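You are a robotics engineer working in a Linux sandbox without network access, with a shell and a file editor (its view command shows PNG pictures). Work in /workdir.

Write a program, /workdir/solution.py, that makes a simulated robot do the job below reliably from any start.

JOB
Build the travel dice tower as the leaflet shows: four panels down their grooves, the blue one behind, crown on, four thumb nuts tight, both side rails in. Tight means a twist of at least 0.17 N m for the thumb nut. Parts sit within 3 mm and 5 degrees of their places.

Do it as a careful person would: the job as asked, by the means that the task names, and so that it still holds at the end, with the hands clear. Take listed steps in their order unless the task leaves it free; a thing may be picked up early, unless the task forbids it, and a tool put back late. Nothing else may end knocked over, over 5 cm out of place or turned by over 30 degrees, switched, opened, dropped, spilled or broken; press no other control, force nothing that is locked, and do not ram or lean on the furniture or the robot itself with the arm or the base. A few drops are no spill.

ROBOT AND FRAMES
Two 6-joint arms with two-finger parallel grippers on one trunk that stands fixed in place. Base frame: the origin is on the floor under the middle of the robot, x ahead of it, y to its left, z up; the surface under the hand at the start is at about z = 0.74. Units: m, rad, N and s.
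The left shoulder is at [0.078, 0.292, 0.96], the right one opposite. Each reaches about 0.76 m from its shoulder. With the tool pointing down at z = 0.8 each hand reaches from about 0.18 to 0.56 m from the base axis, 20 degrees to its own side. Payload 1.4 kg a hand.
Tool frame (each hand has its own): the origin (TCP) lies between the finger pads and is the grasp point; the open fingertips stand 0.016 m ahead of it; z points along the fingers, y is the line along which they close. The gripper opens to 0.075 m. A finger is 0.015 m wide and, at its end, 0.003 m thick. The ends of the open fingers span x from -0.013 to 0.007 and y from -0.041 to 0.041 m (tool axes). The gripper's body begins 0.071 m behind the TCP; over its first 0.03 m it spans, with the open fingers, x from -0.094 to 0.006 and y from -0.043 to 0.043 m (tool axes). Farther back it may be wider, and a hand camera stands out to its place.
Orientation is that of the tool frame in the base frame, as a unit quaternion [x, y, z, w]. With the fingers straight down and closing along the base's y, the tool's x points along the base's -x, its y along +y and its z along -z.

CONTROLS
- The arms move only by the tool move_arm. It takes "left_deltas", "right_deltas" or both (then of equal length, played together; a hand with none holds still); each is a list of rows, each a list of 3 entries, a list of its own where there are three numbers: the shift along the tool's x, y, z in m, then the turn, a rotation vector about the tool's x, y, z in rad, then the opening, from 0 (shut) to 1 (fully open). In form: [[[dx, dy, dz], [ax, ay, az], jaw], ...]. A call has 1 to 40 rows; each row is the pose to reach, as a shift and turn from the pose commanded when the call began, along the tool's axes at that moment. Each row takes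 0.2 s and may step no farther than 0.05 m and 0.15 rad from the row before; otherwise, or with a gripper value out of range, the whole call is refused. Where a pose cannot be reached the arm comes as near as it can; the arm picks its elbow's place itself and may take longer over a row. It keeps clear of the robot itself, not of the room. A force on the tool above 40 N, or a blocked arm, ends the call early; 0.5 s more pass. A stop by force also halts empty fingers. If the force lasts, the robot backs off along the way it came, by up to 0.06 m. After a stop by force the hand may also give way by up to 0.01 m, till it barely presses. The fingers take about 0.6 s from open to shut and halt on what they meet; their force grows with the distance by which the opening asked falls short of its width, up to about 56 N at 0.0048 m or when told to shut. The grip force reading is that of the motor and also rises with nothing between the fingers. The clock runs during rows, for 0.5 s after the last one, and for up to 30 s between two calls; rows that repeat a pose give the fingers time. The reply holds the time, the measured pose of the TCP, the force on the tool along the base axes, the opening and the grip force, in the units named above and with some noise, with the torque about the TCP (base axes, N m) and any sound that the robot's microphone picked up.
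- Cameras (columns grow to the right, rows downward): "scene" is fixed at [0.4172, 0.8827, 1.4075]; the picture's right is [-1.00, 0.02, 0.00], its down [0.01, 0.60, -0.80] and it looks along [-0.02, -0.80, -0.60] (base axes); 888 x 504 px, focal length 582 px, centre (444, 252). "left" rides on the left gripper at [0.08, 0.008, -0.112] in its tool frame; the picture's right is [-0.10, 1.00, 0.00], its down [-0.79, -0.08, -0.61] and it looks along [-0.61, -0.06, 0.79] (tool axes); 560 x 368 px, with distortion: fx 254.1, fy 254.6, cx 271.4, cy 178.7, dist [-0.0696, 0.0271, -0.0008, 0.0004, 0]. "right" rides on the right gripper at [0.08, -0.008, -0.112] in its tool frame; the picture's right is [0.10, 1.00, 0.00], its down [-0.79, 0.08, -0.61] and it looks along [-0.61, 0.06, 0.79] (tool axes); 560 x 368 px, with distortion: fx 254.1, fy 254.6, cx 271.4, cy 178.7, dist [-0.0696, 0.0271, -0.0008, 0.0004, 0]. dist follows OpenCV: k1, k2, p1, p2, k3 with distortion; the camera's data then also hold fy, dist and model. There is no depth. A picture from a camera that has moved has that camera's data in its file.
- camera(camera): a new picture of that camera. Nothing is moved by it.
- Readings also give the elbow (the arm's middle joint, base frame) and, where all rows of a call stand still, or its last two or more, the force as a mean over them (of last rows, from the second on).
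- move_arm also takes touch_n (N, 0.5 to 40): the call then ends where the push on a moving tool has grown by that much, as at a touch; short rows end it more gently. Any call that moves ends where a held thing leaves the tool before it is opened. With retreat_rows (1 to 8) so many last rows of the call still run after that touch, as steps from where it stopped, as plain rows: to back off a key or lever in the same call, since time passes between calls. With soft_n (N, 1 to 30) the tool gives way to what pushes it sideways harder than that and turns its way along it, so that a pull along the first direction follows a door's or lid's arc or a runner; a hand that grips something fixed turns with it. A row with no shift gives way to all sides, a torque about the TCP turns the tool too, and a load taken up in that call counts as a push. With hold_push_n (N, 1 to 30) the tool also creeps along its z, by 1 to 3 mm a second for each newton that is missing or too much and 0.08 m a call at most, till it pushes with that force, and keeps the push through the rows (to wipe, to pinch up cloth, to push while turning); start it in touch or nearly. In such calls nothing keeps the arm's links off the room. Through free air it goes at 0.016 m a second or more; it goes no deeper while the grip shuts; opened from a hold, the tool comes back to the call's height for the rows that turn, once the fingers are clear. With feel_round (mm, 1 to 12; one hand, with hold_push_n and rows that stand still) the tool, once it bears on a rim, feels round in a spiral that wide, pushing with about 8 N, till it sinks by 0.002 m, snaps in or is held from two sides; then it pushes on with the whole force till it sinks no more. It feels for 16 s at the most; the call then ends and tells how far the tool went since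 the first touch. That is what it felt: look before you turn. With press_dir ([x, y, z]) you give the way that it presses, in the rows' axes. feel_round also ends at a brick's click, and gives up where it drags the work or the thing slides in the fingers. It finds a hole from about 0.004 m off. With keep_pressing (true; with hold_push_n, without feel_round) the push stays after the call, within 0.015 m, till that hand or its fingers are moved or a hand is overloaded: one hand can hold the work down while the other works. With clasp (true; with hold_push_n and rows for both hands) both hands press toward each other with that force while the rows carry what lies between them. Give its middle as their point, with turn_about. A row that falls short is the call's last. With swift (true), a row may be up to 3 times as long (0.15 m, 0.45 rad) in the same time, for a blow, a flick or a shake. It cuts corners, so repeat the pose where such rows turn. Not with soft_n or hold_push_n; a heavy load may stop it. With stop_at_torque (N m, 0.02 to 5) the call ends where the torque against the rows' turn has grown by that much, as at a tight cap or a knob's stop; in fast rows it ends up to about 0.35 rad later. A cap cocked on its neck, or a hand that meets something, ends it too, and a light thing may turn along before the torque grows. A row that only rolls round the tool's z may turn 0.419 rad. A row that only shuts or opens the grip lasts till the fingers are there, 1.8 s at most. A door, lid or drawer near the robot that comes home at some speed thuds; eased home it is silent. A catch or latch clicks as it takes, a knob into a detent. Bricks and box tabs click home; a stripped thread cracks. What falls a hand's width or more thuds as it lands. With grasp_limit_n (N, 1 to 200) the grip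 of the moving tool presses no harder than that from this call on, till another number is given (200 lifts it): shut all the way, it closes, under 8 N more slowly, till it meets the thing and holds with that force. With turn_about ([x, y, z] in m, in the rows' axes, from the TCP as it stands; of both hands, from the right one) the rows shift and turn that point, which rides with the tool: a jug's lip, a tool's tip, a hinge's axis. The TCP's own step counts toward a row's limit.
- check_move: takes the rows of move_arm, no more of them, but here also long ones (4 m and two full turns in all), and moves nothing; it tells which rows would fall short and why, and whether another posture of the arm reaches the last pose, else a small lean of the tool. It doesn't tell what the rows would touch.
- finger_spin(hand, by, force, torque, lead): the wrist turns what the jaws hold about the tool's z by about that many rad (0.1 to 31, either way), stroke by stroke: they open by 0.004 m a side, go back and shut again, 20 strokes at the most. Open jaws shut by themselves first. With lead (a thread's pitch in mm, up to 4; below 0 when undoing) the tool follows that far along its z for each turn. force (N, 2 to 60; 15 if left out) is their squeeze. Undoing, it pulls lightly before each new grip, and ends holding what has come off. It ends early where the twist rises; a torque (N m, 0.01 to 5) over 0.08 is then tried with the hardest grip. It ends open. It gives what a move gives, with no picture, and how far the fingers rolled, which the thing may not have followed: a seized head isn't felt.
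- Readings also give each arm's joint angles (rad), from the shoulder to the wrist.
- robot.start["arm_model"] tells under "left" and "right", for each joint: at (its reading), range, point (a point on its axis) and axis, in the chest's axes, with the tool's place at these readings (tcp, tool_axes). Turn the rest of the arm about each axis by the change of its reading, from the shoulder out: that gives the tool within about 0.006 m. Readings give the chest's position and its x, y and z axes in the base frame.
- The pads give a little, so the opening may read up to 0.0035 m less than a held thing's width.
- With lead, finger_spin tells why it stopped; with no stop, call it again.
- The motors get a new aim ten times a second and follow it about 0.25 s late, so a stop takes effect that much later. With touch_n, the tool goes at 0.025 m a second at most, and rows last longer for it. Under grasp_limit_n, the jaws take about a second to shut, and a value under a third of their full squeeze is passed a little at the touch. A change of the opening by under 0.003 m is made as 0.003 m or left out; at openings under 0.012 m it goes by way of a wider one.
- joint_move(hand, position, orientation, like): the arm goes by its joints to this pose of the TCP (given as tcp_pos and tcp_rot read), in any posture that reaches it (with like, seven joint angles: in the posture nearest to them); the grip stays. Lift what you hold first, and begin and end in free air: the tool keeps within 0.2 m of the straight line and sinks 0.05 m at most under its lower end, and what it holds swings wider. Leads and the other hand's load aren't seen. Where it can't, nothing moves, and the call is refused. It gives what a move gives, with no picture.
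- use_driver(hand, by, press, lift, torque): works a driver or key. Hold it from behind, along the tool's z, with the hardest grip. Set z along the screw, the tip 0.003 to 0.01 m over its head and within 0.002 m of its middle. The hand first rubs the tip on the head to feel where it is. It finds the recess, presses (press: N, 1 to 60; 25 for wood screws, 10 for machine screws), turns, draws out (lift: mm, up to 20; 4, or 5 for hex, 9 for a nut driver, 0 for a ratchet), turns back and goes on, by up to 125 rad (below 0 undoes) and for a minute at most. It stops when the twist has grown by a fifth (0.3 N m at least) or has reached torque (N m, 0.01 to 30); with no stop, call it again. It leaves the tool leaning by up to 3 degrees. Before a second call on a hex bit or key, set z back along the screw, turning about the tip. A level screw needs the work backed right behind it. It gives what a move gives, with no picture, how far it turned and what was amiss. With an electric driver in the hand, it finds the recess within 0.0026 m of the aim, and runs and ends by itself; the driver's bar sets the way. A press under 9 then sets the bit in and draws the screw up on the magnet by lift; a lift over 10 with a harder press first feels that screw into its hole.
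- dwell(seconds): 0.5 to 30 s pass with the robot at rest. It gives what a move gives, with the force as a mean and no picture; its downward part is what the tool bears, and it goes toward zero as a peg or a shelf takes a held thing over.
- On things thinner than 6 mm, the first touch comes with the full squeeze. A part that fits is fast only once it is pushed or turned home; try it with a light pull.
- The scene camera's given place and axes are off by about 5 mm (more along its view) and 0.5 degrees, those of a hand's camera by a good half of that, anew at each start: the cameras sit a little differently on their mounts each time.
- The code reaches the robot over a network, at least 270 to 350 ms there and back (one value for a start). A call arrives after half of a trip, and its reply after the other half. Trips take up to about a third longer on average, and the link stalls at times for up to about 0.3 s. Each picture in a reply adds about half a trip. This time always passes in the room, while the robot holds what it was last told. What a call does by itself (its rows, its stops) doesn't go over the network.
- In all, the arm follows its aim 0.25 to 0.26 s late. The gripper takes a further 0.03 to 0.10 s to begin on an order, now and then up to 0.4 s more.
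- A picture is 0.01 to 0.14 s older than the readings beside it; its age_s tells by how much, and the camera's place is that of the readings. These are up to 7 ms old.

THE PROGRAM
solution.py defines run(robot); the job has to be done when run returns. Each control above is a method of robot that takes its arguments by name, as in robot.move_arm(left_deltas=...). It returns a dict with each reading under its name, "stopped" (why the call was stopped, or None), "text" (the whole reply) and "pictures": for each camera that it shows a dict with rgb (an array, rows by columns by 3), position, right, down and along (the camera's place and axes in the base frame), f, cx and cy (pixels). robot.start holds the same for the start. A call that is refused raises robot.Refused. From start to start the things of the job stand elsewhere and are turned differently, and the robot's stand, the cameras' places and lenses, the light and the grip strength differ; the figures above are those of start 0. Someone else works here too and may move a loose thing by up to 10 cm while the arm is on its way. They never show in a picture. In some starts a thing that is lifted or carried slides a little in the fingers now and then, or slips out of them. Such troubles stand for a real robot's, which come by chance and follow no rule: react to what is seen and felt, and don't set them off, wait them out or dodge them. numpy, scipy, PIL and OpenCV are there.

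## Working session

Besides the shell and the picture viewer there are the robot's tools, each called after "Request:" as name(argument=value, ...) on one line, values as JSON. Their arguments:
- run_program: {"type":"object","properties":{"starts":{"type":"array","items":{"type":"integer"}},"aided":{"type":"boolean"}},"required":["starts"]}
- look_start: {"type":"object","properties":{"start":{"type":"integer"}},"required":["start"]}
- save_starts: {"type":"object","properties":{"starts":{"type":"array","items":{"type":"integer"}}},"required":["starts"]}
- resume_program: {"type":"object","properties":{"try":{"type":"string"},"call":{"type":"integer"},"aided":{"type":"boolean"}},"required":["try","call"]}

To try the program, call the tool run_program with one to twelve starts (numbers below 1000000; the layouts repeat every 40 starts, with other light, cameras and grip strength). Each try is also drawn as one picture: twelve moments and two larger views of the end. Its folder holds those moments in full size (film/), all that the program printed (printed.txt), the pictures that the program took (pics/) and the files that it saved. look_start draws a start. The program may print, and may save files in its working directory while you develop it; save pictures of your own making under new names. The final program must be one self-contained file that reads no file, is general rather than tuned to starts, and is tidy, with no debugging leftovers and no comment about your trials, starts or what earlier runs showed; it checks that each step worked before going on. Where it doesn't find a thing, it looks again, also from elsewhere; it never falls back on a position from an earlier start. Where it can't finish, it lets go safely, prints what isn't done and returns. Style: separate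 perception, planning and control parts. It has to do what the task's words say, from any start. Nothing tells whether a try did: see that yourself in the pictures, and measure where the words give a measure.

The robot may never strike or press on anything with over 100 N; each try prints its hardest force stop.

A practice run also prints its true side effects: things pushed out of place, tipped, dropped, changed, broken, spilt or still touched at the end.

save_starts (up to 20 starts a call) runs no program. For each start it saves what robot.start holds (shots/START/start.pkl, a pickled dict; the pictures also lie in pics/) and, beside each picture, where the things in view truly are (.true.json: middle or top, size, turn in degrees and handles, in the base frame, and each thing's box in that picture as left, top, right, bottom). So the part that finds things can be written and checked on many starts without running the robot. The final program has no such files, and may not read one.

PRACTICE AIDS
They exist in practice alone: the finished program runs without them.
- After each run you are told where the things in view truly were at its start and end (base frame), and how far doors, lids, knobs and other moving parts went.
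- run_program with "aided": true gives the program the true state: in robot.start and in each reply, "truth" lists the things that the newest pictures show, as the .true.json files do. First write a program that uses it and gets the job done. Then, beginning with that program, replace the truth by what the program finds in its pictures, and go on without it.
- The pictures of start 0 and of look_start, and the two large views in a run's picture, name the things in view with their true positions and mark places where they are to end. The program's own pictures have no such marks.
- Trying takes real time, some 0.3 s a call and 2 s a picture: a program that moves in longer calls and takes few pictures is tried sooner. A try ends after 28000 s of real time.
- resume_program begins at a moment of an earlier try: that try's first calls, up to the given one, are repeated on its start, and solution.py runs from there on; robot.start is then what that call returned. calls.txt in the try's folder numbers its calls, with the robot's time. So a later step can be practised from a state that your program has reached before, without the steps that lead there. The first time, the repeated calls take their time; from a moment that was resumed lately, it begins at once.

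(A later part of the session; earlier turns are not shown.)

```bash
cd /workdir; cat src/60_planning.py
```

```text
# ======================================================================
# Planning
# ======================================================================

ROBOT_BODY = [box((-300, 175), (-420, 420), (815, 872)), box((-300, 80), (-130, 130), (0, 1700)),
              box((0, 120), (240, 360), (870, 1010)), box((0, 120), (-240, -360), (870, 1010))]
SPARE_REACH, ARM_TO_ARM = 10 * MM, 35 * MM


def surroundings(world):
    """The table, the robot's body, and the room behind and beside the kit that the hands stay out of."""
    boxes = ROBOT_BODY + [box((-1000, 2000), (-2000, 2000), (0, TABLE / MM)), box((-1000, 2000), (-650, -2000), (0, 2000))]
    if 'tray' in world.known():
        tray = pose(None, world.pose('tray')[:3, 3])
        behind = max([0.15] + [world.pose(name)[0, 3] - tray[0, 3] + 0.04 for name in world.known()
                               if name in NUTS and world.things[name].parent is None])
        boxes += [box((0, 300), (-250, 300), (0, 330), tray @ shift(behind) @ turn('y', 0.35)),
                  box((-1000, 1000), (-380, -2000), (0, 1000), tray)]
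    if 'stand' in world.known():
        boxes.append(box((110, 400), (130, 450), (0, 150), pose(None, world.pose('stand')[:3, 3])))
    if not world.charted:
        boxes.append(box((200, 700), (-600, 600), (0, 925)))
    return Solid(boxes)


def load_balls(shape, T, spacing=9 * MM):
    """Small balls along the edges of a shape that has the pose T."""
    _, keep = np.unique(np.rint(shape.points / spacing), axis=0, return_index=True)
    return np.column_stack([apply(T, shape.points[keep]), np.full(len(keep), 1 * MM)])


class Room:
    """What one hand and its load have to keep clear of.

    `partner` holds joint readings that the other arm will pass; False leaves that arm out.
    """

    FAR = 0.06

    def __init__(self, world, hand, but=(), opening=None, partner=()):
        self.world, self.hand, self.fixed = world, hand, surroundings(world)
        self.things = [(inv(world.pose(name)), world.things[name].shape) for name in world.known()
                       if world.root(name) != hand and name not in but]
        self.balls = hand_balls(world.opening[hand] if opening is None else opening)
        for name in world.known():
            if world.root(name) == hand and name not in but:
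                self.balls = np.vstack([self.balls, load_balls(world.things[name].shape, world.relative(name, hand))])
        self.partner, other = None, OTHER[hand]
        if partner is not False:
            P, radii = arm_balls(world.chain(other, np.array([world.q[other], *partner])), hand_balls(world.opening[other]))
            self.partner = P.reshape(-1, 3), np.tile(radii, len(P))

    def ball_gaps(self, P, radii):
        gap = np.minimum(self.fixed.distance(P) - radii, self.FAR)
        radii = np.broadcast_to(radii, gap.shape)
        for into, shape in self.things:
            local = apply(into, P)
            near = np.linalg.norm(np.maximum(np.abs(local - shape.middle) - shape.extent, 0), axis=-1) - radii < gap
            if near.any():
                gap[near] = np.minimum(gap[near], shape.distance(local[near]) - radii[near])
        return gap

    def gaps(self, q):
        """The least free space round the arm, for a stack of joint readings."""
        P, radii = arm_balls(self.world.chain(self.hand, q), self.balls)
        gap = self.ball_gaps(P, radii).min(1)
        if self.partner is not None:
            Q, others = self.partner
            square = (P * P).sum(2)[..., None] + (Q * Q).sum(1) - 2 * P @ Q.T
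            gap = np.minimum(gap, (np.sqrt(np.maximum(square, 0)) - radii[:, None] - others).min((1, 2)) - ARM_TO_ARM)
        return gap


def joint_line(a, b, step=0.04):
    return np.linspace(a, b, int(np.abs((b - a) * [1.3, 1.3, 1, 0.8, 0.8, 0.5]).max() / step) + 2)


def find_path(room, start, goal, rng, margin=20 * MM):
    """Joint readings along a free way from start to goal, or None. It may be tight only near its ends."""
    ends = np.array([start, goal])
    end_gaps, end_slack = room.gaps(ends), min(slack_of(ends).min(), SPARE_REACH / 2)

    def free(q):
        away = np.linalg.norm(q[:, None] - ends, axis=2)
        need = np.minimum(margin, (np.minimum(end_gaps, margin) - 1.5 * MM + 0.04 * away).min(1))
        return (room.gaps(q) >= need) & (slack_of(q) >= end_slack - 1e-4)

    raised = solve_joints(room.hand, shift(0, 0, span(0.03, 0.15, 5))[:, None] @ links(room.hand, ends)[6])[0].reshape(-1, 6)
    nodes, checked = np.vstack([ends, raised[free(raised)]]), {}
    for count in (0, 30, 100, 300, 600):
        if count:
            along = rng.choice([0, 1, 0.5], count) * 0.8 + 0.2 * rng.random(count)
            q = start + along[:, None] * (goal - start)
            q += rng.standard_normal((count, 6)) * rng.choice([0.12, 0.3, 0.6], (count, 1))
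            q[:, 1] -= 0.3 * rng.random(count)
            nodes = np.vstack([nodes, q[free(q)]])
        cost = np.linalg.norm(nodes[:, None] - nodes, axis=2)
        cost = cost + 0.15 * cost ** 2 + 0.1
        for _ in range(40 + count // 2):
            way = shortest_way(cost, [edge for edge, ok in checked.items() if not ok])
            if way is None:
                break
            for edge in zip(way, way[1:]):
                if edge not in checked:
                    checked[edge] = checked[edge[::-1]] = free(joint_line(*nodes[list(edge)])).all()
                if not checked[edge]:
                    break
            else:
                return nodes[way]
    return None


def shortest_way(cost, blocked):
    """The cheapest way from node 0 to node 1."""
    cost = cost.copy()
    for edge in blocked:
        cost[edge] = 0
    before = dijkstra(cost, indices=0, return_predecessors=True)[1]
    way = [1]
    while way[-1] > 0:
        way.append(int(before[way[-1]]))
    return way[::-1] if way[-1] == 0 else None


def view_candidates(world, hand, room, middle, distances, count=1500):
    """Free joint readings at which a hand's camera faces a point; the present ones among them."""
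    rng, found = world.rng, [world.q[hand][None]]
    toward = middle - shoulder(hand)[:3, 3]
    for attempt in range(10):
        yaw = math.atan2(toward[1], toward[0]) + rng.uniform(-1.7, 1.7, count)
        T = hand_down(yaw, rng.uniform(-0.6, 1.3, count)) @ turn('x', rng.uniform(-0.7, 0.7, count))
        ray = np.column_stack([rng.uniform(-0.35, 0.35, count), rng.uniform(-0.45, -0.2, count), np.ones(count)])
        aimed = apply(world.camera_in_tool(hand), ray * rng.uniform(*distances, (count, 1)) * (1 + 0.012 * attempt ** 2))
        T[:, :3, 3] = middle - (T[:, :3, :3] @ aimed[..., None])[..., 0]
        q, slack = world.joints_for(hand, T)
        q = np.vstack([found.pop(), q[slack > SPARE_REACH][:250]])
        found.append(q[room.gaps(q) > 22 * MM] if len(q) else q)
        if len(found[0]) >= 70:
            break
    return found[0][:110]


def choose_view(world, hand, groups, distances, unlike=(), partner=(), steep=1.0):
    """Joint readings from which a hand's camera sees each group of points well, the best first.

    `unlike` holds earlier places of a camera, which the new one should differ from.
    """
    view, middle = world.latest[hand], np.mean([P.mean(0) for P in groups], 0)
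    q = view_candidates(world, hand, Room(world, hand, opening=OPENING, partner=partner), middle, distances)
    q, screens, scores = q[(q != world.q[hand]).any(1) | (not unlike)], world.screens(hand), []
    for camera, joints in zip(world.chain(hand, q)[6] @ world.camera_in_tool(hand), q):
        eye, motion = camera[:3, 3], np.linalg.norm(joints - world.q[hand])
        score = -0.08 * motion - 0.15 * (motion > 0)
        for P in groups:
            seen = view.shows(apply(inv(camera), P))
            seen[seen] = ~screens.hides(eye, P[seen])
            score += 1.5 * math.log(seen.mean() + 0.01) / len(groups)
        distance = np.linalg.norm(eye - middle)
        way = (eye - middle) / distance
        score += steep * math.log(max(way[2], 0.05)) - 0.8 * math.log(max(distance, distances[0]))
        for earlier in unlike:
            score -= ramp(way @ (earlier - middle) / np.linalg.norm(earlier - middle), 0.75, 1.0)
        scores.append(score)
    return q[np.argsort(scores)[::-1][:4]]


def marks_of(world, name, near=None, reach=0.07, count=50):
    """Some points on a thing's edges, in the room; with `near`, those round that point."""
    P = apply(world.pose(name), world.things[name].shape.points)
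    if near is not None:
        away = np.linalg.norm(P - near, axis=1)
        P = P[away <= max(reach, np.sort(away)[min(count, len(P) - 1)])]
    return P[world.rng.permutation(len(P))[:count]]


def disc(centre, radius, height):
    P = lattice(span(-1, 1, 7), span(-1, 1, 7), [0])
    return P[np.linalg.norm(P, axis=1) < 1.1] * radius + (centre[0], centre[1], height)


def places_to_search(world):
    """Points where the missing fittings may lie, and how likely each is. Each new try searches wider."""
    spots = [apply(world.pose('tray'), lattice(span(-120, 120, 7), span(-88, 88, 6), [0]) * MM)]
    likely, radius = [np.ones(len(spots[0]))], 0.1 + 8 * world.whim
    for name in FITTINGS:
        last = world.things[name].last_seen
        if name not in world.known() and last is not None:
            spots.append(disc(last[:2, 3], radius, TABLE))
            likely.append(1.5 - np.linalg.norm(spots[-1][:, :2] - last[:2, 3], axis=1) / radius)
    spots, likely = np.vstack(spots), np.concatenate(likely)
    spots[:, 2] = world.ground(NUTS[0], spots) + 14 * MM
    return spots, likely * (spots[:, 0] > (world.table_edge or 0) - 0.03)


# ---------------------------------------------------------------------- grips

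def kind_of(name):
    return 'panel' if name in PANELS else name.split()[0]


WIDTH = {'panel': 5 * MM, 'crown': 28 * MM, 'nut': 23 * MM, 'rail': 10 * MM, 'frame': 20 * MM}
RELEASE = 9 * MM
MARGIN = {'panel': 22 * MM, 'crown': 20 * MM, 'nut': 18 * MM, 'rail': 20 * MM, 'frame': 22 * MM}


def over_tips(pitch):
    """How far the TCP lies above the fingertips' lowest corner."""
    return (16 * np.cos(pitch) + np.maximum(10 * np.sin(pitch), -5 * np.sin(pitch))) * MM


def grips_for(name):
    """Tool poses in a part's own axes, and what each costs against the plainest one."""
    kind, halves, quarters = kind_of(name), [0, math.pi], np.arange(4) * math.pi / 2
    if kind == 'panel':
        x, deeper, yaw, pitch = lattice(span(-28, 28, 9) * MM, [0] + [12 * MM, 24 * MM] * (name != 'red'), halves, np.arange(-0.9, 1.25, 0.1)).T
        G = shift(x, 0, PANEL_HEIGHT[name] * MM - 21 * MM - deeper + over_tips(pitch)) @ hand_down(yaw, pitch)
        x = np.abs(x) + 4 * deeper
    elif kind == 'crown':
        bar, x, yaw, pitch = lattice(quarters, [0.0], halves, np.arange(-0.3, 0.65, 0.1)).T
        G = turn('z', bar) @ shift(x, POST * MM, 2 * MM + over_tips(pitch)) @ hand_down(yaw, pitch)
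    elif kind == 'rail':
        x, yaw, pitch = lattice(span(-30, 30, 7) * MM, halves, np.arange(-0.7, 0.85, 0.1)).T
        G = shift(x, 0, 11 * MM + over_tips(pitch)) @ hand_down(yaw, pitch)
    elif kind == 'nut':
        yaw, pitch = lattice(np.arange(12) * math.pi / 6, np.arange(-0.6, 0.9, 0.1)).T
        G, x = nut_grip(yaw, pitch), 0.1 * (pitch - 0.2)
    else:
        stud, yaw, pitch = lattice(range(4), quarters, np.arange(-0.75, 1.25, 0.15)).T
        u, v = np.array(STUDS)[stud.astype(int)].T * MM
        G = shift(u, v, (POST_TOP - 22) * MM) @ hand_down(yaw, pitch)
        x = 4 * np.abs(u + 0.0095) + 0.02 * (np.abs(np.cos(yaw)) < 0.5)
    return G, 0.008 * np.abs(pitch) + 0.15 * np.abs(x)


class Entry:
    """A way for a part into its seat. Its poses are told by the corner of its foot that leads.

    That corner lies `reach` mm from the middle toward `side`, `across` mm toward `out` and `height` mm
    over the mouth. The other corner is raised by `tilt` and swung toward `out` by `yaw`.
    """

    def __init__(self, name, seat, side=1, out=1):
        self.name, self.seat, self.side, self.out = name, seat, side, out
        self.half, mouth = {'panel': (PANEL_HALF, POST_TOP), 'rail': (RAIL_HALF, BASE_TOP)}.get(kind_of(name), (0, STUD_TOP))
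        self.depth = mouth - seat[2, 3] / MM

    def pose(self, reach, across, height, tilt=0.0, yaw=0.0, roll=0.0):
        """The part's pose in the frame."""
        return (self.seat @ shift(self.side * reach * MM, self.out * across * MM, (self.depth + height) * MM)
                @ turn('z', -self.side * self.out * yaw) @ turn('y', self.side * tilt) @ turn('x', -self.out * roll)
                @ shift(-self.side * self.half * MM))

    def values(self, T):
        """What `pose` takes to give this pose."""
        T = inv(self.seat) @ T
        x, y, z = apply(T, (self.side * self.half * MM, 0, 0)) / MM
        return np.array([self.side * x, self.out * y, z - self.depth, -self.side * math.asin(T[2, 0]),
                         -self.side * self.out * yaw_of(T), -self.out * math.atan2(T[2, 1], T[2, 2])])

    def hover(self):
        """Where the part is measured before it goes in."""
        return self.pose(*{'panel': BESIDE_GROOVE, 'rail': OVER_SLOT}.get(kind_of(self.name), OVER_STUD))

    def passes(self):
        """The poses that take most reach and room."""
        more = {'panel': [OVER_GROOVE, (44, 0, 0, 0.1)], 'rail': [(50, 0, -4, 0.08)],
                'nut': [(0, 0, 0, 0, FIRST_TURN / 2), (0, 0, 0, 0, FIRST_TURN)]}.get(kind_of(self.name), [])
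        return [self.seat, self.hover()] + [self.pose(*values) for values in more]


BESIDE_GROOVE, OVER_GROOVE = (30, 22, 9, 0.1, 0.16), (31, -2, 9, 0.1, 0.16)
OVER_SLOT, OVER_STUD, FIRST_TURN, STROKE_STEP = (46, 0, 32, 0.08), (0, 0, 12), 1.2, 0.14


def ends_of(name):
    """The points of a part's foot that tell whether it is down."""
    return np.outer((-1, 1), (RAIL_HALF * MM * (name in RAILS), 0, 0))


def ways_in(name, seat):
    if name == 'crown' or name in NUTS:
        count = 4 if name == 'crown' else 12
        return [Entry(name, seat @ turn('z', 2 * math.pi * k / count)) for k in range(count)]
    return [Entry(name, seat @ turn('z', (out < 0) * math.pi), side, out)
            for side in (-1, 1) for out in ((1,) if name in PANEL_RAMP else (1, -1))]


def built_before(world, name):
    """The tower, in the frame's axes, as it stands when a part's turn comes."""
    boxes = list(world.things['frame'].shape.boxes)
    for earlier in itertools.takewhile(lambda n: n != name, SEAT):
        boxes += world.things[earlier].shape.placed(SEAT[earlier])
    return Solid(boxes)


def finger_room(world, name, tools):
    """The free space round the fingers as they let go of a part, for tool poses in the frame."""
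    balls = hand_balls(WIDTH[kind_of(name)] + RELEASE)
    balls = balls[balls[:, 2] < 0] if name in ('crown',) + NUTS else balls
    return (built_before(world, name).distance(apply(tools, balls[:, :3])) - balls[:, 3]).min(1)


def rate_pickups(world, hand, name, T):
    """For each tool pose, how well a part can be taken or left there (m of reach and room to spare)."""
    q, slack = world.joints_for(hand, np.array([T, shift(0, 0, 0.045) @ T]))
    slack = slack.min(0)
    kind, near = kind_of(name), slack > 0
    if near.any():
        room = Room(world, hand, [name], WIDTH[kind] + MARGIN[kind], partner=False)
        shut = hand_balls(WIDTH[kind] + 0.2 * MARGIN[kind])
        balls = np.vstack([room.balls, shut[shut[:, 2] > 0]])
        gaps = room.ball_gaps(*arm_balls(world.chain(hand, q[:, near]), balls)).min(0)
        tips = np.r_[np.zeros(9, bool), balls[:, 2] > -0.02]
        slack[near] = np.minimum(slack[near], np.minimum(8 * gaps[:, tips].min(1) + 0.03, 3 * gaps[:, ~tips].min(1) - 0.01))
    return slack


def rate_plans(world, hand, name, seat, frames, held=None):
    """For each pose of the frame: the best rating of a part's move, and its grip and way in."""
    G, cost = grips_for(name) if held is None else (held[None], np.zeros(1))
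    cost = cost + world.whim * world.rng.random(len(cost))
    rating = np.minimum(rate_pickups(world, hand, name, world.pose(name) @ G) if held is None else np.ones(1), 0.04)
    best, plans = np.full(len(frames), -1.0), [None] * len(frames)
    for way in ways_in(name, seat):
        room = np.min([finger_room(world, name, T @ G) for T in way.passes()], 0) - MM
        usable = np.flatnonzero((rating > 0) & (room > 0) | (held is not None))
        if len(usable):
            slack = world.joints_for(hand, frames[:, None, None] @ np.array(way.passes())[:, None] @ G[usable])[1].min(1)
            total = np.minimum(slack, np.minimum(rating, 8 * room)[usable])
            pick = (total - 0.5 * cost[usable]).argmax(1)
            for k, g in enumerate(pick):
                if total[k, g] - 0.5 * cost[usable[g]] > best[k]:
                    best[k], plans[k] = total[k, g] - 0.5 * cost[usable[g]], (G[usable[g]], way)
    return best, plans


def choose_hand(world, name, seat):
    """The hand that best takes a part to its seat, and its rating."""
    ratings = {hand: rate_plans(world, hand, name, seat, world.pose('frame')[None])[0][0] for hand in SIDE}
    return max(ratings.items(), key=lambda entry: entry[1])


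def nut_grip(yaw, pitch):
    """Tool poses that put the middle of the pads' ends on a nut's rim."""
    return shift(0, 0, (9.5 + 3 * np.abs(np.sin(pitch))) * MM) @ hand_down(yaw, pitch) @ shift(MM, 0, -10.5 * MM)


def choose_tumble(world, name):
    """The hand, the grip and the tool's pose over the tray that leave a fallen nut most nearly upright and in reach."""
    T, pitches, yaws = world.pose(name), np.arange(-0.7, 0.85, 0.1), np.arange(12) * math.pi / 6
    takes = level(T) @ shift(0, 0, MM) @ nut_grip(*lattice(yaws[::6 if posture_of(T) in TILTED else 1], pitches).T)
    spots = apply(world.pose('tray'), lattice(span(-90, 90, 5), span(-60, 60, 3), [TRAY_FLOOR + 2]) * MM)
    spots = spots[world.solid(set(FITTINGS) - {name}).distance(spots) > 30 * MM]
    leaves = (shift(*spots.T)[:, None] @ nut_grip(*lattice(yaws, pitches).T)).reshape(-1, 4, 4)
    upright, options = np.minimum((inv(takes) @ T)[:, :3, 2] @ leaves[:, 2, :3].T, 0.95), []
    for hand in SIDE:
        rating = rate_pickups(world, hand, name, leaves)
        scope = np.repeat((rating.reshape(-1, len(pitches)) > 5 * MM).mean(1), len(pitches))
        spare = np.minimum(rate_pickups(world, hand, name, takes)[:, None], rating)
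        score = (upright + 0.4 * scope + 10 * np.minimum(spare, 0.02) - 9 * (spare < 3 * MM)
                 + 10 * world.whim * world.rng.random(spare.shape))
        take, leave = np.unravel_index(score.argmax(), score.shape)
        if score.max() > -2:
            options.append((score.max(), hand, inv(T) @ takes[take], leaves[leave]))
    return max(options, key=lambda option: option[0], default=(0, None, None, None))[1:]


def rate_turning(world, hand, nuts, pitches=(0.0, 0.2, 0.4, 0.6)):
    """For poses of a nut: the reach left over in a quarter turn, for each pitch and each middle yaw."""
    yaws = np.arange(24) * math.pi / 12
    pitch, yaw = lattice(pitches, yaws).T
    slack = world.joints_for(hand, shift(*(nuts[:, :3, 3] + (0, 0, 0.008)).T)[:, None] @ nut_grip(yaw, pitch))[1]
    slack = slack.reshape(len(nuts), len(pitches), len(yaws))
    return np.min([np.roll(slack, k, 2) for k in range(-3, 4)], 0)


def choose_stroke(world, name):
    """The hand, and its tool poses in a nut's axes, for the longest and most upright clockwise stroke."""
    options = []
    for hand, pitch in itertools.product(SIDE, (0.2, 0.35, 0.5, 0.65)):
        room = Room(world, hand, [name], WIDTH['nut'] + MARGIN['nut'], partner=False)
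        G = shift(0, 0, 0.8 * MM) @ nut_grip(-np.arange(0, 4 * math.pi, STROKE_STEP), pitch)
        q, slack = world.joints_for(hand, world.pose(name) @ G)
        fine = slack > 1.5 * SPARE_REACH
        fine[fine] = room.gaps(q[fine]) > 5 * MM if fine.any() else False
        for first, last in np.flatnonzero(np.diff(np.r_[0, fine, 0])).reshape(-1, 2):
            if last - first > 7:
                options.append(((last - first - 7) / (0.2 + 2 * pitch) * (1 + 0.08 * SIDE[hand]), hand, G[first:last]))
    return max(options, key=lambda option: option[0], default=(0, None, None))[1:]


# ---------------------------------------------------------------------- the frame's place

FRAME_RIM = np.vstack([lattice(span(-120, 120, 13), [-68, 68], [8]), lattice([-120, 120], span(-68, 68, 8), [8])]) * MM


def frame_room(world, frames):
    """The free space round the frame's base at these poses."""
    return world.solid(('stand', 'tray') + FITTINGS).distance(apply(frames, FRAME_RIM)).min(-1)


def rate_frames(world, frames):
    """The reach left over in the hardest step of the job, for these poses of the frame."""
    ratings = [rate_plans(world, 'left', name, SEAT[name], frames)[0] for name in PANELS]
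    ratings += [rate_plans(world, 'right', name, SEAT[name], frames)[0] for name in ('crown',) + RAILS]
    for name in NUTS:
        left, right = (rate_turning(world, hand, frames @ SEAT[name]).max((1, 2)) for hand in SIDE)
        ratings.append(np.minimum(np.maximum(left - 0.005, right), 0.025 + 0.1 * np.clip(right, 0, 0.03)))
    return np.min(ratings, 0) + 0.1 * np.mean(ratings, 0)


def choose_frame_place(world):
    """A place between stand and tray, near the table's edge, from which all steps are in reach."""
    middle = (world.pose('stand')[1, 3] + world.pose('tray')[1, 3]) / 2
    back, y, yaw = lattice([0, 0.03], middle + np.arange(-0.04, 0.07, 0.012), np.radians(np.arange(-120, -59, 10))).T
    frames = flat(0 * y, y, TABLE, yaw)
    frames[:, 0, 3] = max(world.table_edge + 4 * MM, 0.225) + back - apply(frames, FRAME_RIM)[..., 0].min(1)
    room = frame_room(world, frames)
    frames = frames[room >= min(15 * MM, np.sort(room)[-5])]
    return frames[rate_frames(world, frames).argmax()]


def frame_way(world, goal):
    """Poses that take the frame to the goal: to a spot with room, round, and on."""
    start = world.pose('frame')
    a, b = (np.array([T[0, 3], T[1, 3], yaw_of(T)]) for T in (start, goal))
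    b[2] = a[2] + wrap(b[2] - a[2])
    middle = (world.pose('stand')[1, 3] + world.pose('tray')[1, 3]) / 2
    spots = lattice(world.table_edge + np.arange(0.11, 0.3, 0.02), middle + np.arange(-0.03, 0.05, 0.006))
    spots = spots[spots[:, 0] > 0.3]
    best = -np.inf, None
    for stations in [[a, b]] + [[a, (*spot, a[2] + lead * (b[2] - a[2])), (*spot, b[2] - 0.15 * (b[2] - a[2])), b]
                                for spot in spots for lead in (0, 0.3)]:
        legs = [np.linspace(p, r, int(np.linalg.norm((r - p) * (1, 1, 0.12)) / 0.01) + 2)[1:]
                for p, r in zip(np.array(stations), np.array(stations)[1:])]
        x, y, yaw = np.vstack(legs).T
        frames = flat(x, y, TABLE, yaw)
        room = np.minimum(frame_room(world, frames), apply(frames, FRAME_RIM)[..., 0].min(1) - max(world.table_edge - 0.02, 0.2))
        score = -np.sum(ramp(-room, -0.025, 0.01) ** 3) - 0.02 * len(frames) - 1.0 * x.max()
        best = max(best, (score, frames), key=lambda entry: entry[0])
    return best[1]


def choose_frame_grip(world, way):
    """The hand and the grip on a post that take the frame farthest along its way, and how far."""
    G, cost = grips_for('frame')
    balls = hand_balls(WIDTH['frame'] + MARGIN['frame'])
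    clear = (world.things['frame'].shape.distance(apply(G, balls[:, :3])) - balls[:, 3]).min(1) > 4 * MM
    G, cost, options = G[clear], cost[clear] + world.whim * world.rng.random(clear.sum()), []
    poses = np.concatenate([world.pose('frame')[None], way])
    for hand in SIDE:
        room = Room(world, hand, ['frame'], WIDTH['frame'], partner=False)
        q, slack = world.joints_for(hand, shift(0, 0, 0.02) @ poses[:, None] @ G)
        for g in np.flatnonzero((slack[0] > SPARE_REACH) & (rate_pickups(world, hand, 'frame', poses[0] @ G) > 5 * MM)):
            fine = (slack[:, g] > SPARE_REACH) & (room.gaps(q[:, g]) > 0.015)
            count = int(np.argmin(np.r_[fine, False])) - 1
            options += [(count / (1 + 30 * cost[g]), hand, G[g], count)] * (count > 0)
    return max(options, key=lambda option: option[0], default=(0, None, None, 0))[1:]
```

```bash
cd /workdir; cat src/50_world.py
```

```text
def sd6(sideways, up, tilt, yaw):
    """Standard deviations of a pose: two in mm, two in degrees."""
    return np.array([sideways * MM, sideways * MM, up * MM] + [math.radians(a) for a in (tilt, tilt, yaw)])


def sd_in_pads(slide, pitch):
    """The same for a thing between the pads: it slides (mm) and turns (degrees) along them."""
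    return np.r_[slide * MM, 0.4 * MM, slide * MM, np.radians([0.6, pitch, 0.6])]


class Thing:
    """A part of the scene. T is its pose in its parent: another thing, a hand or (None) the room."""

    def __init__(self, shape, block, period, opaque):
        self.shape, self.block, self.period, self.opaque = shape, block, period, opaque
        self.merit = 0.35 if not opaque else 0.5 if period else 0.4
        self.parent = self.T = self.last_seen = self.taken_from = None


class World:
    """A Kalman filter over the poses of all things and over what the arms' readings get wrong."""

    PLAY = np.array([2.5, 2.0, 2.0, 2.5, 3.0, 4.0]) * 1e-3
    ARM_DOUBT = {'base': sd6(5, 5, 0.8, 0.2), 'zero': np.full(6, 0.03), 'play': PLAY, 'sag': np.array([1e-3, 4e-3]),
                 'tool': sd6(0.7, 0.7, 0.15, 0.15), 'mount': np.r_[2 * MM, 2 * MM, 4 * MM, np.full(3, 0.005)]}
    MODEL_DOUBT = np.diag(sd6(0.15, 0.15, 0.06, 0.06) ** 2)
    NUT_DEPTH_DOUBT = 0.025  # the share by which so small a thing's distance may be misjudged

    def __init__(self, start):
        self.rng = np.random.default_rng(0)
        self.x, self.P, self.blocks, self.things = np.zeros(0), np.zeros((0, 0)), {}, {}
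        self.q, self.mount, self.opening, self.latest = {}, {}, {}, {}
        self.table_edge, self.charted, self.whim = None, False, 0.0
        for hand in SIDE:
            for name, sd in self.ARM_DOUBT.items():
                self.blocks[hand, name] = self._grow(sd)
            self.x[self.blocks[hand, 'sag']] = 0.5e-3, 10e-3
            self.q[hand] = np.delete(start['arm_model'][hand]['at'], 2)
            self.mount[hand] = inv(links(hand, self.q[hand])[6]) @ View(hand, start['pictures'][hand]).read_pose
            self.opening[hand] = start[hand + '_grip_width']
        self.fingers = finger_shape()
        kinds = [('frame', frame_shape(), 360), ('stand', stand_shape(), 360), ('tray', tray_shape(), 180),
                 ('crown', crown_shape(), 90)]
        kinds += [(name, panel_shape(name), 360 if name in PANEL_RAMP else 180) for name in PANELS]
        kinds += [(name, nut_shape(), 0) for name in NUTS] + [(name, rail_shape(), 180) for name in RAILS]
        for name, shape, period in kinds:
            self.things[name] = Thing(shape, self._grow(np.ones(6)), math.radians(period), name != 'clear')
        for name in PANELS:
            self.put(name, 'stand', IN_STAND[name], sd6(0.5, 0.2, 0.5, 0.3))

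    def _grow(self, sd):
        n = len(self.x)
        self.x = np.r_[self.x, np.zeros(len(sd))]
        self.P = np.pad(self.P, (0, len(sd)))
        self.P[n:, n:] = np.diag(sd ** 2)
        return slice(n, len(self.x))

    # -- the arms

    def _value(self, hand, name):
        return self.x[self.blocks[hand, name]]

    def _joint_errors(self, hand, q):
        return (self._value(hand, 'zero') + self._value(hand, 'play')
                + gravity_torques(hand, q) * np.repeat(self._value(hand, 'sag'), 3))

    def chain(self, hand, q):
        """The true poses of the links and the tool at these joint readings."""
        chain = links(hand, q + self._joint_errors(hand, q), shoulder(hand) @ twist(self._value(hand, 'base')))
        return chain[:6] + [chain[6] @ twist(self._value(hand, 'tool'))]

    def joints_for(self, hand, T):
        """The joint readings at which the tool truly has these poses, and the reach left over."""
        base = shoulder(hand) @ twist(self._value(hand, 'base'))
        q, slack = solve_joints(hand, shoulder(hand) @ inv(base) @ T @ inv(twist(self._value(hand, 'tool'))))
        q = q - self._joint_errors(hand, q - self._value(hand, 'zero'))
        return q, np.minimum(slack, slack_of(q))

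    def _arm(self, hand):
        """The true tool pose, and its derivative by the state."""
        chain, torque = self.chain(hand, self.q[hand]), gravity_torques(hand, self.q[hand])
        sag = np.column_stack([torque * (np.arange(6) < 3), torque * (np.arange(6) >= 3)])
        axes = np.array(joint_axes(hand, chain))
        screws = np.hstack([np.cross([T[:3, 3] for T in chain[:6]], axes), axes]).T
        J = np.zeros((6, len(self.x)))
        for name, block in [('base', adjoint(shoulder(hand))), ('zero', screws), ('play', screws),
                            ('sag', screws @ sag), ('tool', adjoint(chain[6]))]:
            J[:, self.blocks[hand, name]] = block
        return chain[6], J

    def camera_in_tool(self, hand):
        return self.mount[hand] @ twist(self._value(hand, 'mount'))

    def note_joints(self, hand, q, detour=0.0):
        """New readings. The play in the joints is forgotten as the arm moves."""
        way = max(np.linalg.norm(q - self.q[hand]), detour)
        keep = math.exp(-way / 0.6 - 0.1 * min(way / 0.02, 1))
        block = self.blocks[hand, 'play']
        self.x[block] *= keep
        self.P[block] *= keep
        self.P[:, block] *= keep
        self.P[block, block] += np.diag(self.PLAY ** 2) * (1 - keep ** 2)
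        self.q[hand] = q

    # -- the things

    def locate(self, name):
        """The pose of a thing or tool in the room, and its derivative (a twist of the room) by the state."""
        if name is None:
            return np.eye(4), np.zeros((6, len(self.x)))
        if name in SIDE:
            return self._arm(name)
        thing = self.things[name]
        T, J = self.locate(thing.parent)
        T = T @ thing.T
        J[:, thing.block] = adjoint(T)
        return T, J

    def pose(self, name):
        return self.locate(name)[0]

    def relative(self, name, to):
        return inv(self.pose(to)) @ self.pose(name)

    def known(self):
        return [name for name in self.things if self.root(name) not in self.things]

    def root(self, name):
        """What a thing's pose hangs on: a hand, None (the room), or a thing whose place is not known."""
        while name in self.things and self.things[name].T is not None:
            name = self.things[name].parent
        return name

    def base(self, name):
        """The thing that another stands on or in and moves with; else that one itself."""
        while self.things[name].parent in self.things:
            name = self.things[name].parent
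        return name

    def put(self, name, parent, T, sd):
        """Starts a thing anew at a pose in its parent."""
        thing = self.things[name]
        thing.parent, thing.T = parent, T
        self.P[thing.block], self.P[:, thing.block] = 0, 0
        self.loosen(name, sd)

    def spread(self, name, sd):
        """The covariance for deviations in the parent's axes: about a thing's middle or, if it is held, the tool."""
        thing = self.things[name]
        about = adjoint(inv(thing.T) if thing.parent in SIDE else pose(thing.T[:3, :3].T, thing.shape.middle))
        return about @ np.diag(sd ** 2) @ about.T

    def loosen(self, name, sd):
        block = self.things[name].block
        self.P[block, block] += self.spread(name, sd)

    def forget(self, name, remember=True):
        thing = self.things[name]
        if remember and name in self.known():
            thing.last_seen = self.pose(name)
        thing.parent = thing.T = None

    def on(self, holder):
        return [name for name, thing in self.things.items() if thing.parent == holder]

    def doubt(self, name, to, point):
        """The standard deviation (m) of where a point of one thing lies in another."""
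        (T, J), (_, J_to) = self.locate(name), self.locate(to)
        J = (adjoint(inv(T @ pose(None, point))) @ (J - J_to))[:3]
        return math.sqrt(np.linalg.eigvalsh(J @ self.P @ J.T)[-1])

    # -- pictures

    def view(self, hand, picture):
        view = View(hand, picture)
        self.note_joints(hand, solve_joints(hand, view.read_pose @ inv(self.mount[hand]))[0])
        view.mask_gripper(inv(self.camera_in_tool(hand)), self.opening[hand])
        self.latest[hand] = view
        return view

    def camera(self, hand):
        T, J = self.locate(hand)
        T = T @ self.camera_in_tool(hand)
        J[:, self.blocks[hand, 'mount']] = adjoint(T)
        return T, J

    def expect(self, hand, name):
        """A thing's pose in a hand's camera, its derivative by the state and its covariance."""
        (camera, J_camera), (T, J) = self.camera(hand), self.locate(name)
        J = adjoint(inv(T)) @ (J - J_camera)
        return inv(camera) @ T, J, J @ self.P @ J.T + self.MODEL_DOUBT

    def screens(self, hand, but=(), frame=None):
        """All that can hide things from a hand's camera, as one solid."""
        other, into = OTHER[hand], np.eye(4) if frame is None else inv(frame)
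        boxes = gripper_boxes(self.opening[other], into @ self.pose(other))
        for name in self.known():
            if name not in but and self.things[name].opaque:
                boxes += self.things[name].shape.placed(into @ self.pose(name))
        return Solid(boxes)

    def in_sight(self, hand, P):
        """Whether these points show in a hand's latest picture."""
        camera = self.camera(hand)[0]
        return self.latest[hand].shows(apply(inv(camera), P)) & ~self.screens(hand).hides(camera[:3, 3], P)

    def fitter(self, view, name, shape=None):
        others = self.screens(view.hand, [name], self.camera(view.hand)[0])
        return Fit(view, shape or self.things[name].shape, others, self.rng)

    def sight(self, view, name, extra=None, tries=2):
        """Looks for a thing near where it is expected; `extra` is how far its base may have moved."""
        C, _, cov = self.expect(view.hand, name)
        if extra is not None:
            into = adjoint(self.relative(self.base(name), name))
            cov = cov + into @ self.spread(self.base(name), extra) @ into.T
        return self.fitter(view, name).best(C, cov, tries)

    def _blind_spot(self, hand, name, C):
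        """What edges tell badly: a nut's distance, and how a panel seen edge-on sits along the pads."""
        if name in PANELS and self.things[name].parent == hand:
            return self.spread(name, sd_in_pads(6, 6) * (1, 0, 1, 0, 1, 0))
        ray = np.r_[inv(C)[:3, 3], 0, 0, 0] * self.NUT_DEPTH_DOUBT * (name in NUTS)
        return np.outer(ray, ray)

    def _innovation(self, hand, name, sighting):
        C, J, _ = self.expect(hand, name)
        H = sighting.information
        scale = np.linalg.inv(np.eye(6) + H @ (self.MODEL_DOUBT + self._blind_spot(hand, name, C)))
        pull = scale @ (H @ untwist(inv(C) @ sighting.C) + sighting.gradient)
        return J, scale @ H, pull

    def surprise(self, hand, name, sighting):
        """How far a sighting lies from what was expected (chi square)."""
        J, H, pull = self._innovation(hand, name, sighting)
        gain = np.linalg.solve(np.eye(6) + H @ J @ self.P @ J.T, pull)
        return float(gain @ np.linalg.lstsq(H, pull, rcond=1e-9)[0])

    def accept(self, hand, name, sighting):
        J, H, pull = self._innovation(hand, name, sighting)
        PJ = self.P @ J.T
        K = PJ @ np.linalg.inv(np.eye(6) + H @ J @ PJ)
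        self.x += K @ pull
        self.P -= K @ H @ PJ.T
        self.P = (self.P + self.P.T) / 2
        for name in self.known():
            thing = self.things[name]
            thing.T = thing.T @ twist(self.x[thing.block])
            self.x[thing.block] = 0

    def learn_mount(self, hand, picture):
        """Finds the camera's true place on the hand from the open fingers in its picture."""
        view = View(hand, picture)
        C, block = inv(self.camera_in_tool(hand)), self.blocks[hand, 'mount']
        J = np.zeros((6, len(self.x)))
        J[:, block] = -adjoint(inv(C))
        seen = Fit(view, self.fingers, Solid([]), self.rng).best(C, J @ self.P @ J.T + 4 * self.MODEL_DOUBT, tries=3)
        if seen is None or seen.matched < 0.7:
            return False
        H = 0.5 * seen.information
        PJ = self.P @ J.T
        K = PJ @ np.linalg.inv(np.eye(6) + H @ J @ PJ)
        self.x += K @ (H @ untwist(inv(C) @ seen.C) + 0.5 * seen.gradient)
        self.P -= K @ H @ PJ.T
        return True

    def recognise(self, view, name, wider=()):
        """Corrects a thing's pose from a view. True: seen. False: missing. None: it can't show."""
        thing = self.things[name]
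        if self.fitter(view, name).outline(self.expect(view.hand, name)[0])[4].sum() < (18 if name in NUTS else 25):
            return None
        for extra in (None, *wider):
            seen = self.sight(view, name, extra)
            if seen is None or seen.merit() < thing.merit + 0.08 * (extra is not None):
                continue
            if self.surprise(view.hand, name, seen) > 40:
                if not wider:
                    continue
                self.loosen(self.base(name), wider[0] if extra is None else extra)
            if self.surprise(view.hand, name, seen) < 60:
                self.accept(view.hand, name, seen)
                return True
        return False

    def solid(self, names):
        return Solid(b for name in self.known() if name in names for b in self.things[name].shape.placed(self.pose(name)))

    def ground(self, name, spots):
        """The height of what a thing would stand on at these spots."""
        levels = TABLE + np.array([0, TRAY_FLOOR, BASE_TOP, STAND_TOP, POST_TOP + CROWN_HEIGHT]) * MM
        under = spots[:, None] * (1, 1, 0) + np.outer(levels - MM, (0, 0, 1))
        bearers = () if name in BASES else BASES + ('crown',) * (name in NUTS)
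        return np.where(self.solid(bearers).distance(under) < 0, levels, TABLE).max(1)

    def scan(self, view, name, centre, reach, shape=None, keep=4, near_yaw=None, posture=0):
        """Sightings of a thing at rest in this posture, anywhere within reach of a point."""
        fit = self.fitter(view, name, shape)
        shape, period, lean = fit.shape, 2 * math.pi if posture in TILTED else self.things[name].period, POSTURES[posture]
        camera, J_camera = self.camera(view.hand)
        step = np.clip(shape.radius / 8, 5 * MM, 14 * MM)
        offsets = np.arange(-reach, reach + 1e-9, step)
        spots = lattice(centre[0] + offsets, centre[1] + offsets, [TABLE])
        spots[:, 2] = self.ground(name, spots)
        body = np.vstack([shape.middle, (shape.corners + shape.middle) / 2])
        spots = spots[view.shows(apply(inv(camera), spots[:, None] + body)).mean(1) > 0.3]
        spots = spots[self.screens(view.hand, [name]).distance(spots + shape.middle) > 0.5 * shape.extent.min()]
        if not len(spots):
            return []
        places, scores = [], []
        for yaw in np.linspace(0, period, max(1, int(period * shape.radius / step / 1.3)), endpoint=False):
            if near_yaw is not None and abs(wrap(yaw - near_yaw, period)) > 1.2:
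                continue
            typical = inv(camera) @ flat(*spots.mean(0), yaw) @ lean
            scores.append(Fit(view, shape, Solid([]), self.rng).scores(
                typical, inv(camera) @ flat(*spots.T, yaw) @ lean, 2.5 if step < 9 * MM else 4, 70))
            places.append(np.column_stack([spots, np.full(len(spots), yaw)]))
        places, scores, found = np.vstack(places), np.concatenate(scores), []
        for _ in range(keep):
            place = places[scores.argmax()]
            scores[(np.linalg.norm(places[:, :2] - place[:2], axis=1) < max(3 * step, 0.025))
                   & (np.abs(wrap(places[:, 3] - place[3], period or 1)) < 0.35)] = -1
            T = flat(*place)
            J = (adjoint(inv(T)) @ J_camera) * np.array([0, 0, 1, 1, 1, 0])[:, None]
            cov = J @ self.P @ J.T + np.diag(sd6(0.7 * step / MM, 0.5, 0.2, math.degrees(0.7 * step / shape.radius)) ** 2)
            cov = adjoint(inv(lean)) @ cov @ adjoint(inv(lean)).T
            seen = fit.best(inv(camera) @ T @ lean, cov)
            if seen and seen.merit() > 0.3:
                found.append(max(seen, fit.best(seen.C, 0.2 * cov) or seen, key=Sighting.merit))
        return sorted(found, key=Sighting.merit, reverse=True)

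    def at_rest(self, hand, name, sighting):
        """The pose of rest in the room that a sighting tells."""
        T = self.camera(hand)[0] @ sighting.C
        L = level(T)
        return flat(L[0, 3], L[1, 3], self.ground(name, L[None, :3, 3])[0], yaw_of(L)) @ POSTURES[posture_of(T)]

    def adopt(self, hand, name, sighting):
        """Takes a sighting of a thing at rest as its first."""
        self.put(name, None, self.at_rest(hand, name, sighting), sd6(30, 0.3, 0.1, 10))
        self.accept(hand, name, sighting)

    def rests_seen(self, view, name, middle):
        """The poses of rest that a view allows for a nut near a point, each with its evidence."""
        return [(self.at_rest(view.hand, name, seen), seen.evidence()) for posture in range(len(POSTURES))
                for seen in self.scan(view, name, middle, 0.02, keep=5 if posture in TILTED else 2, posture=posture)]

    def spot_fittings(self, view, names, centre, reach, leads):
        """Searches a view for the missing ones of these like parts.

        Two views have to agree on each; `leads` holds the poses that only one has shown so far.
        """
        missing, thing, fresh = [name for name in names if name not in self.known()], self.things[names[0]], []
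        may_have_fallen = names == NUTS and any(self.things[name].last_seen is not None for name in missing)
        found = [seen for posture in range(len(POSTURES) if may_have_fallen else 1) if missing
                 for seen in self.scan(view, missing[0], centre, reach, keep=4 + 2 * len(names), posture=posture)]
        for seen in sorted(found, key=Sighting.merit, reverse=True):
            T = level(self.at_rest(view.hand, names[0], seen))
            foot = apply(T, thing.shape.points * (0.8, 0.8, 0) + (0, 0, 4 * MM))
            if (not missing or seen.merit() < (0.42 if names == NUTS else 0.56) or seen.colour < 0.6
                    or (self.solid(self.things).distance(foot) < 0.5 * MM).mean() > 0.05):
                continue
            if any(apart(T, L)[0] < 6 * MM and abs(wrap(yaw_of(T) - yaw_of(L), thing.period or 0.1)) < 0.1 for L in leads):
                self.adopt(view.hand, missing.pop(0), seen)
            else:
                fresh.append(T)
        taken = self.solid(self.things)
        leads[:] = [L for L in fresh + leads if taken.distance(apply(L, thing.shape.middle)) > 3 * MM]

    def find_table_edge(self, view, front, y):
        """Follows the wood from the things' front toward the robot, as far as it shows."""
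        into, edge = inv(self.camera(view.hand)[0]), front
        for x in np.arange(front, 0.15, -3 * MM):
            P = lattice([x], y + np.linspace(-0.15, 0.15, 30), [TABLE + MM])
            P = apply(into, P[self.in_sight(view.hand, P)])
            if len(P) >= 6 and view.sample(view.colour('wood'), view.project(P)).mean() > 0.5:
                edge = x
            elif edge - x > 0.015:
                break
        self.table_edge = min(edge, self.table_edge or edge)


def weigh_rests(views):
    """From the rests that several views allow: the likeliest, its evidence, and that of the best that lies otherwise."""
    def alike(A, B):
        return A[:3, 2] @ B[:3, 2] > 0.87
    rests = [T for view in views for T, _ in view]
    weights = [sum(max([weight for B, weight in view if alike(A, B)], default=0) for view in views) for A in rests]
    if not rests:
        return None, 0, 0
    best = rests[np.argmax(weights)]
    clearest = max((entry for view in views for entry in view if alike(best, entry[0])), key=lambda entry: entry[1])[0]
    return clearest, max(weights), max([weight for T, weight in zip(rests, weights) if not alike(best, T)], default=0)
```

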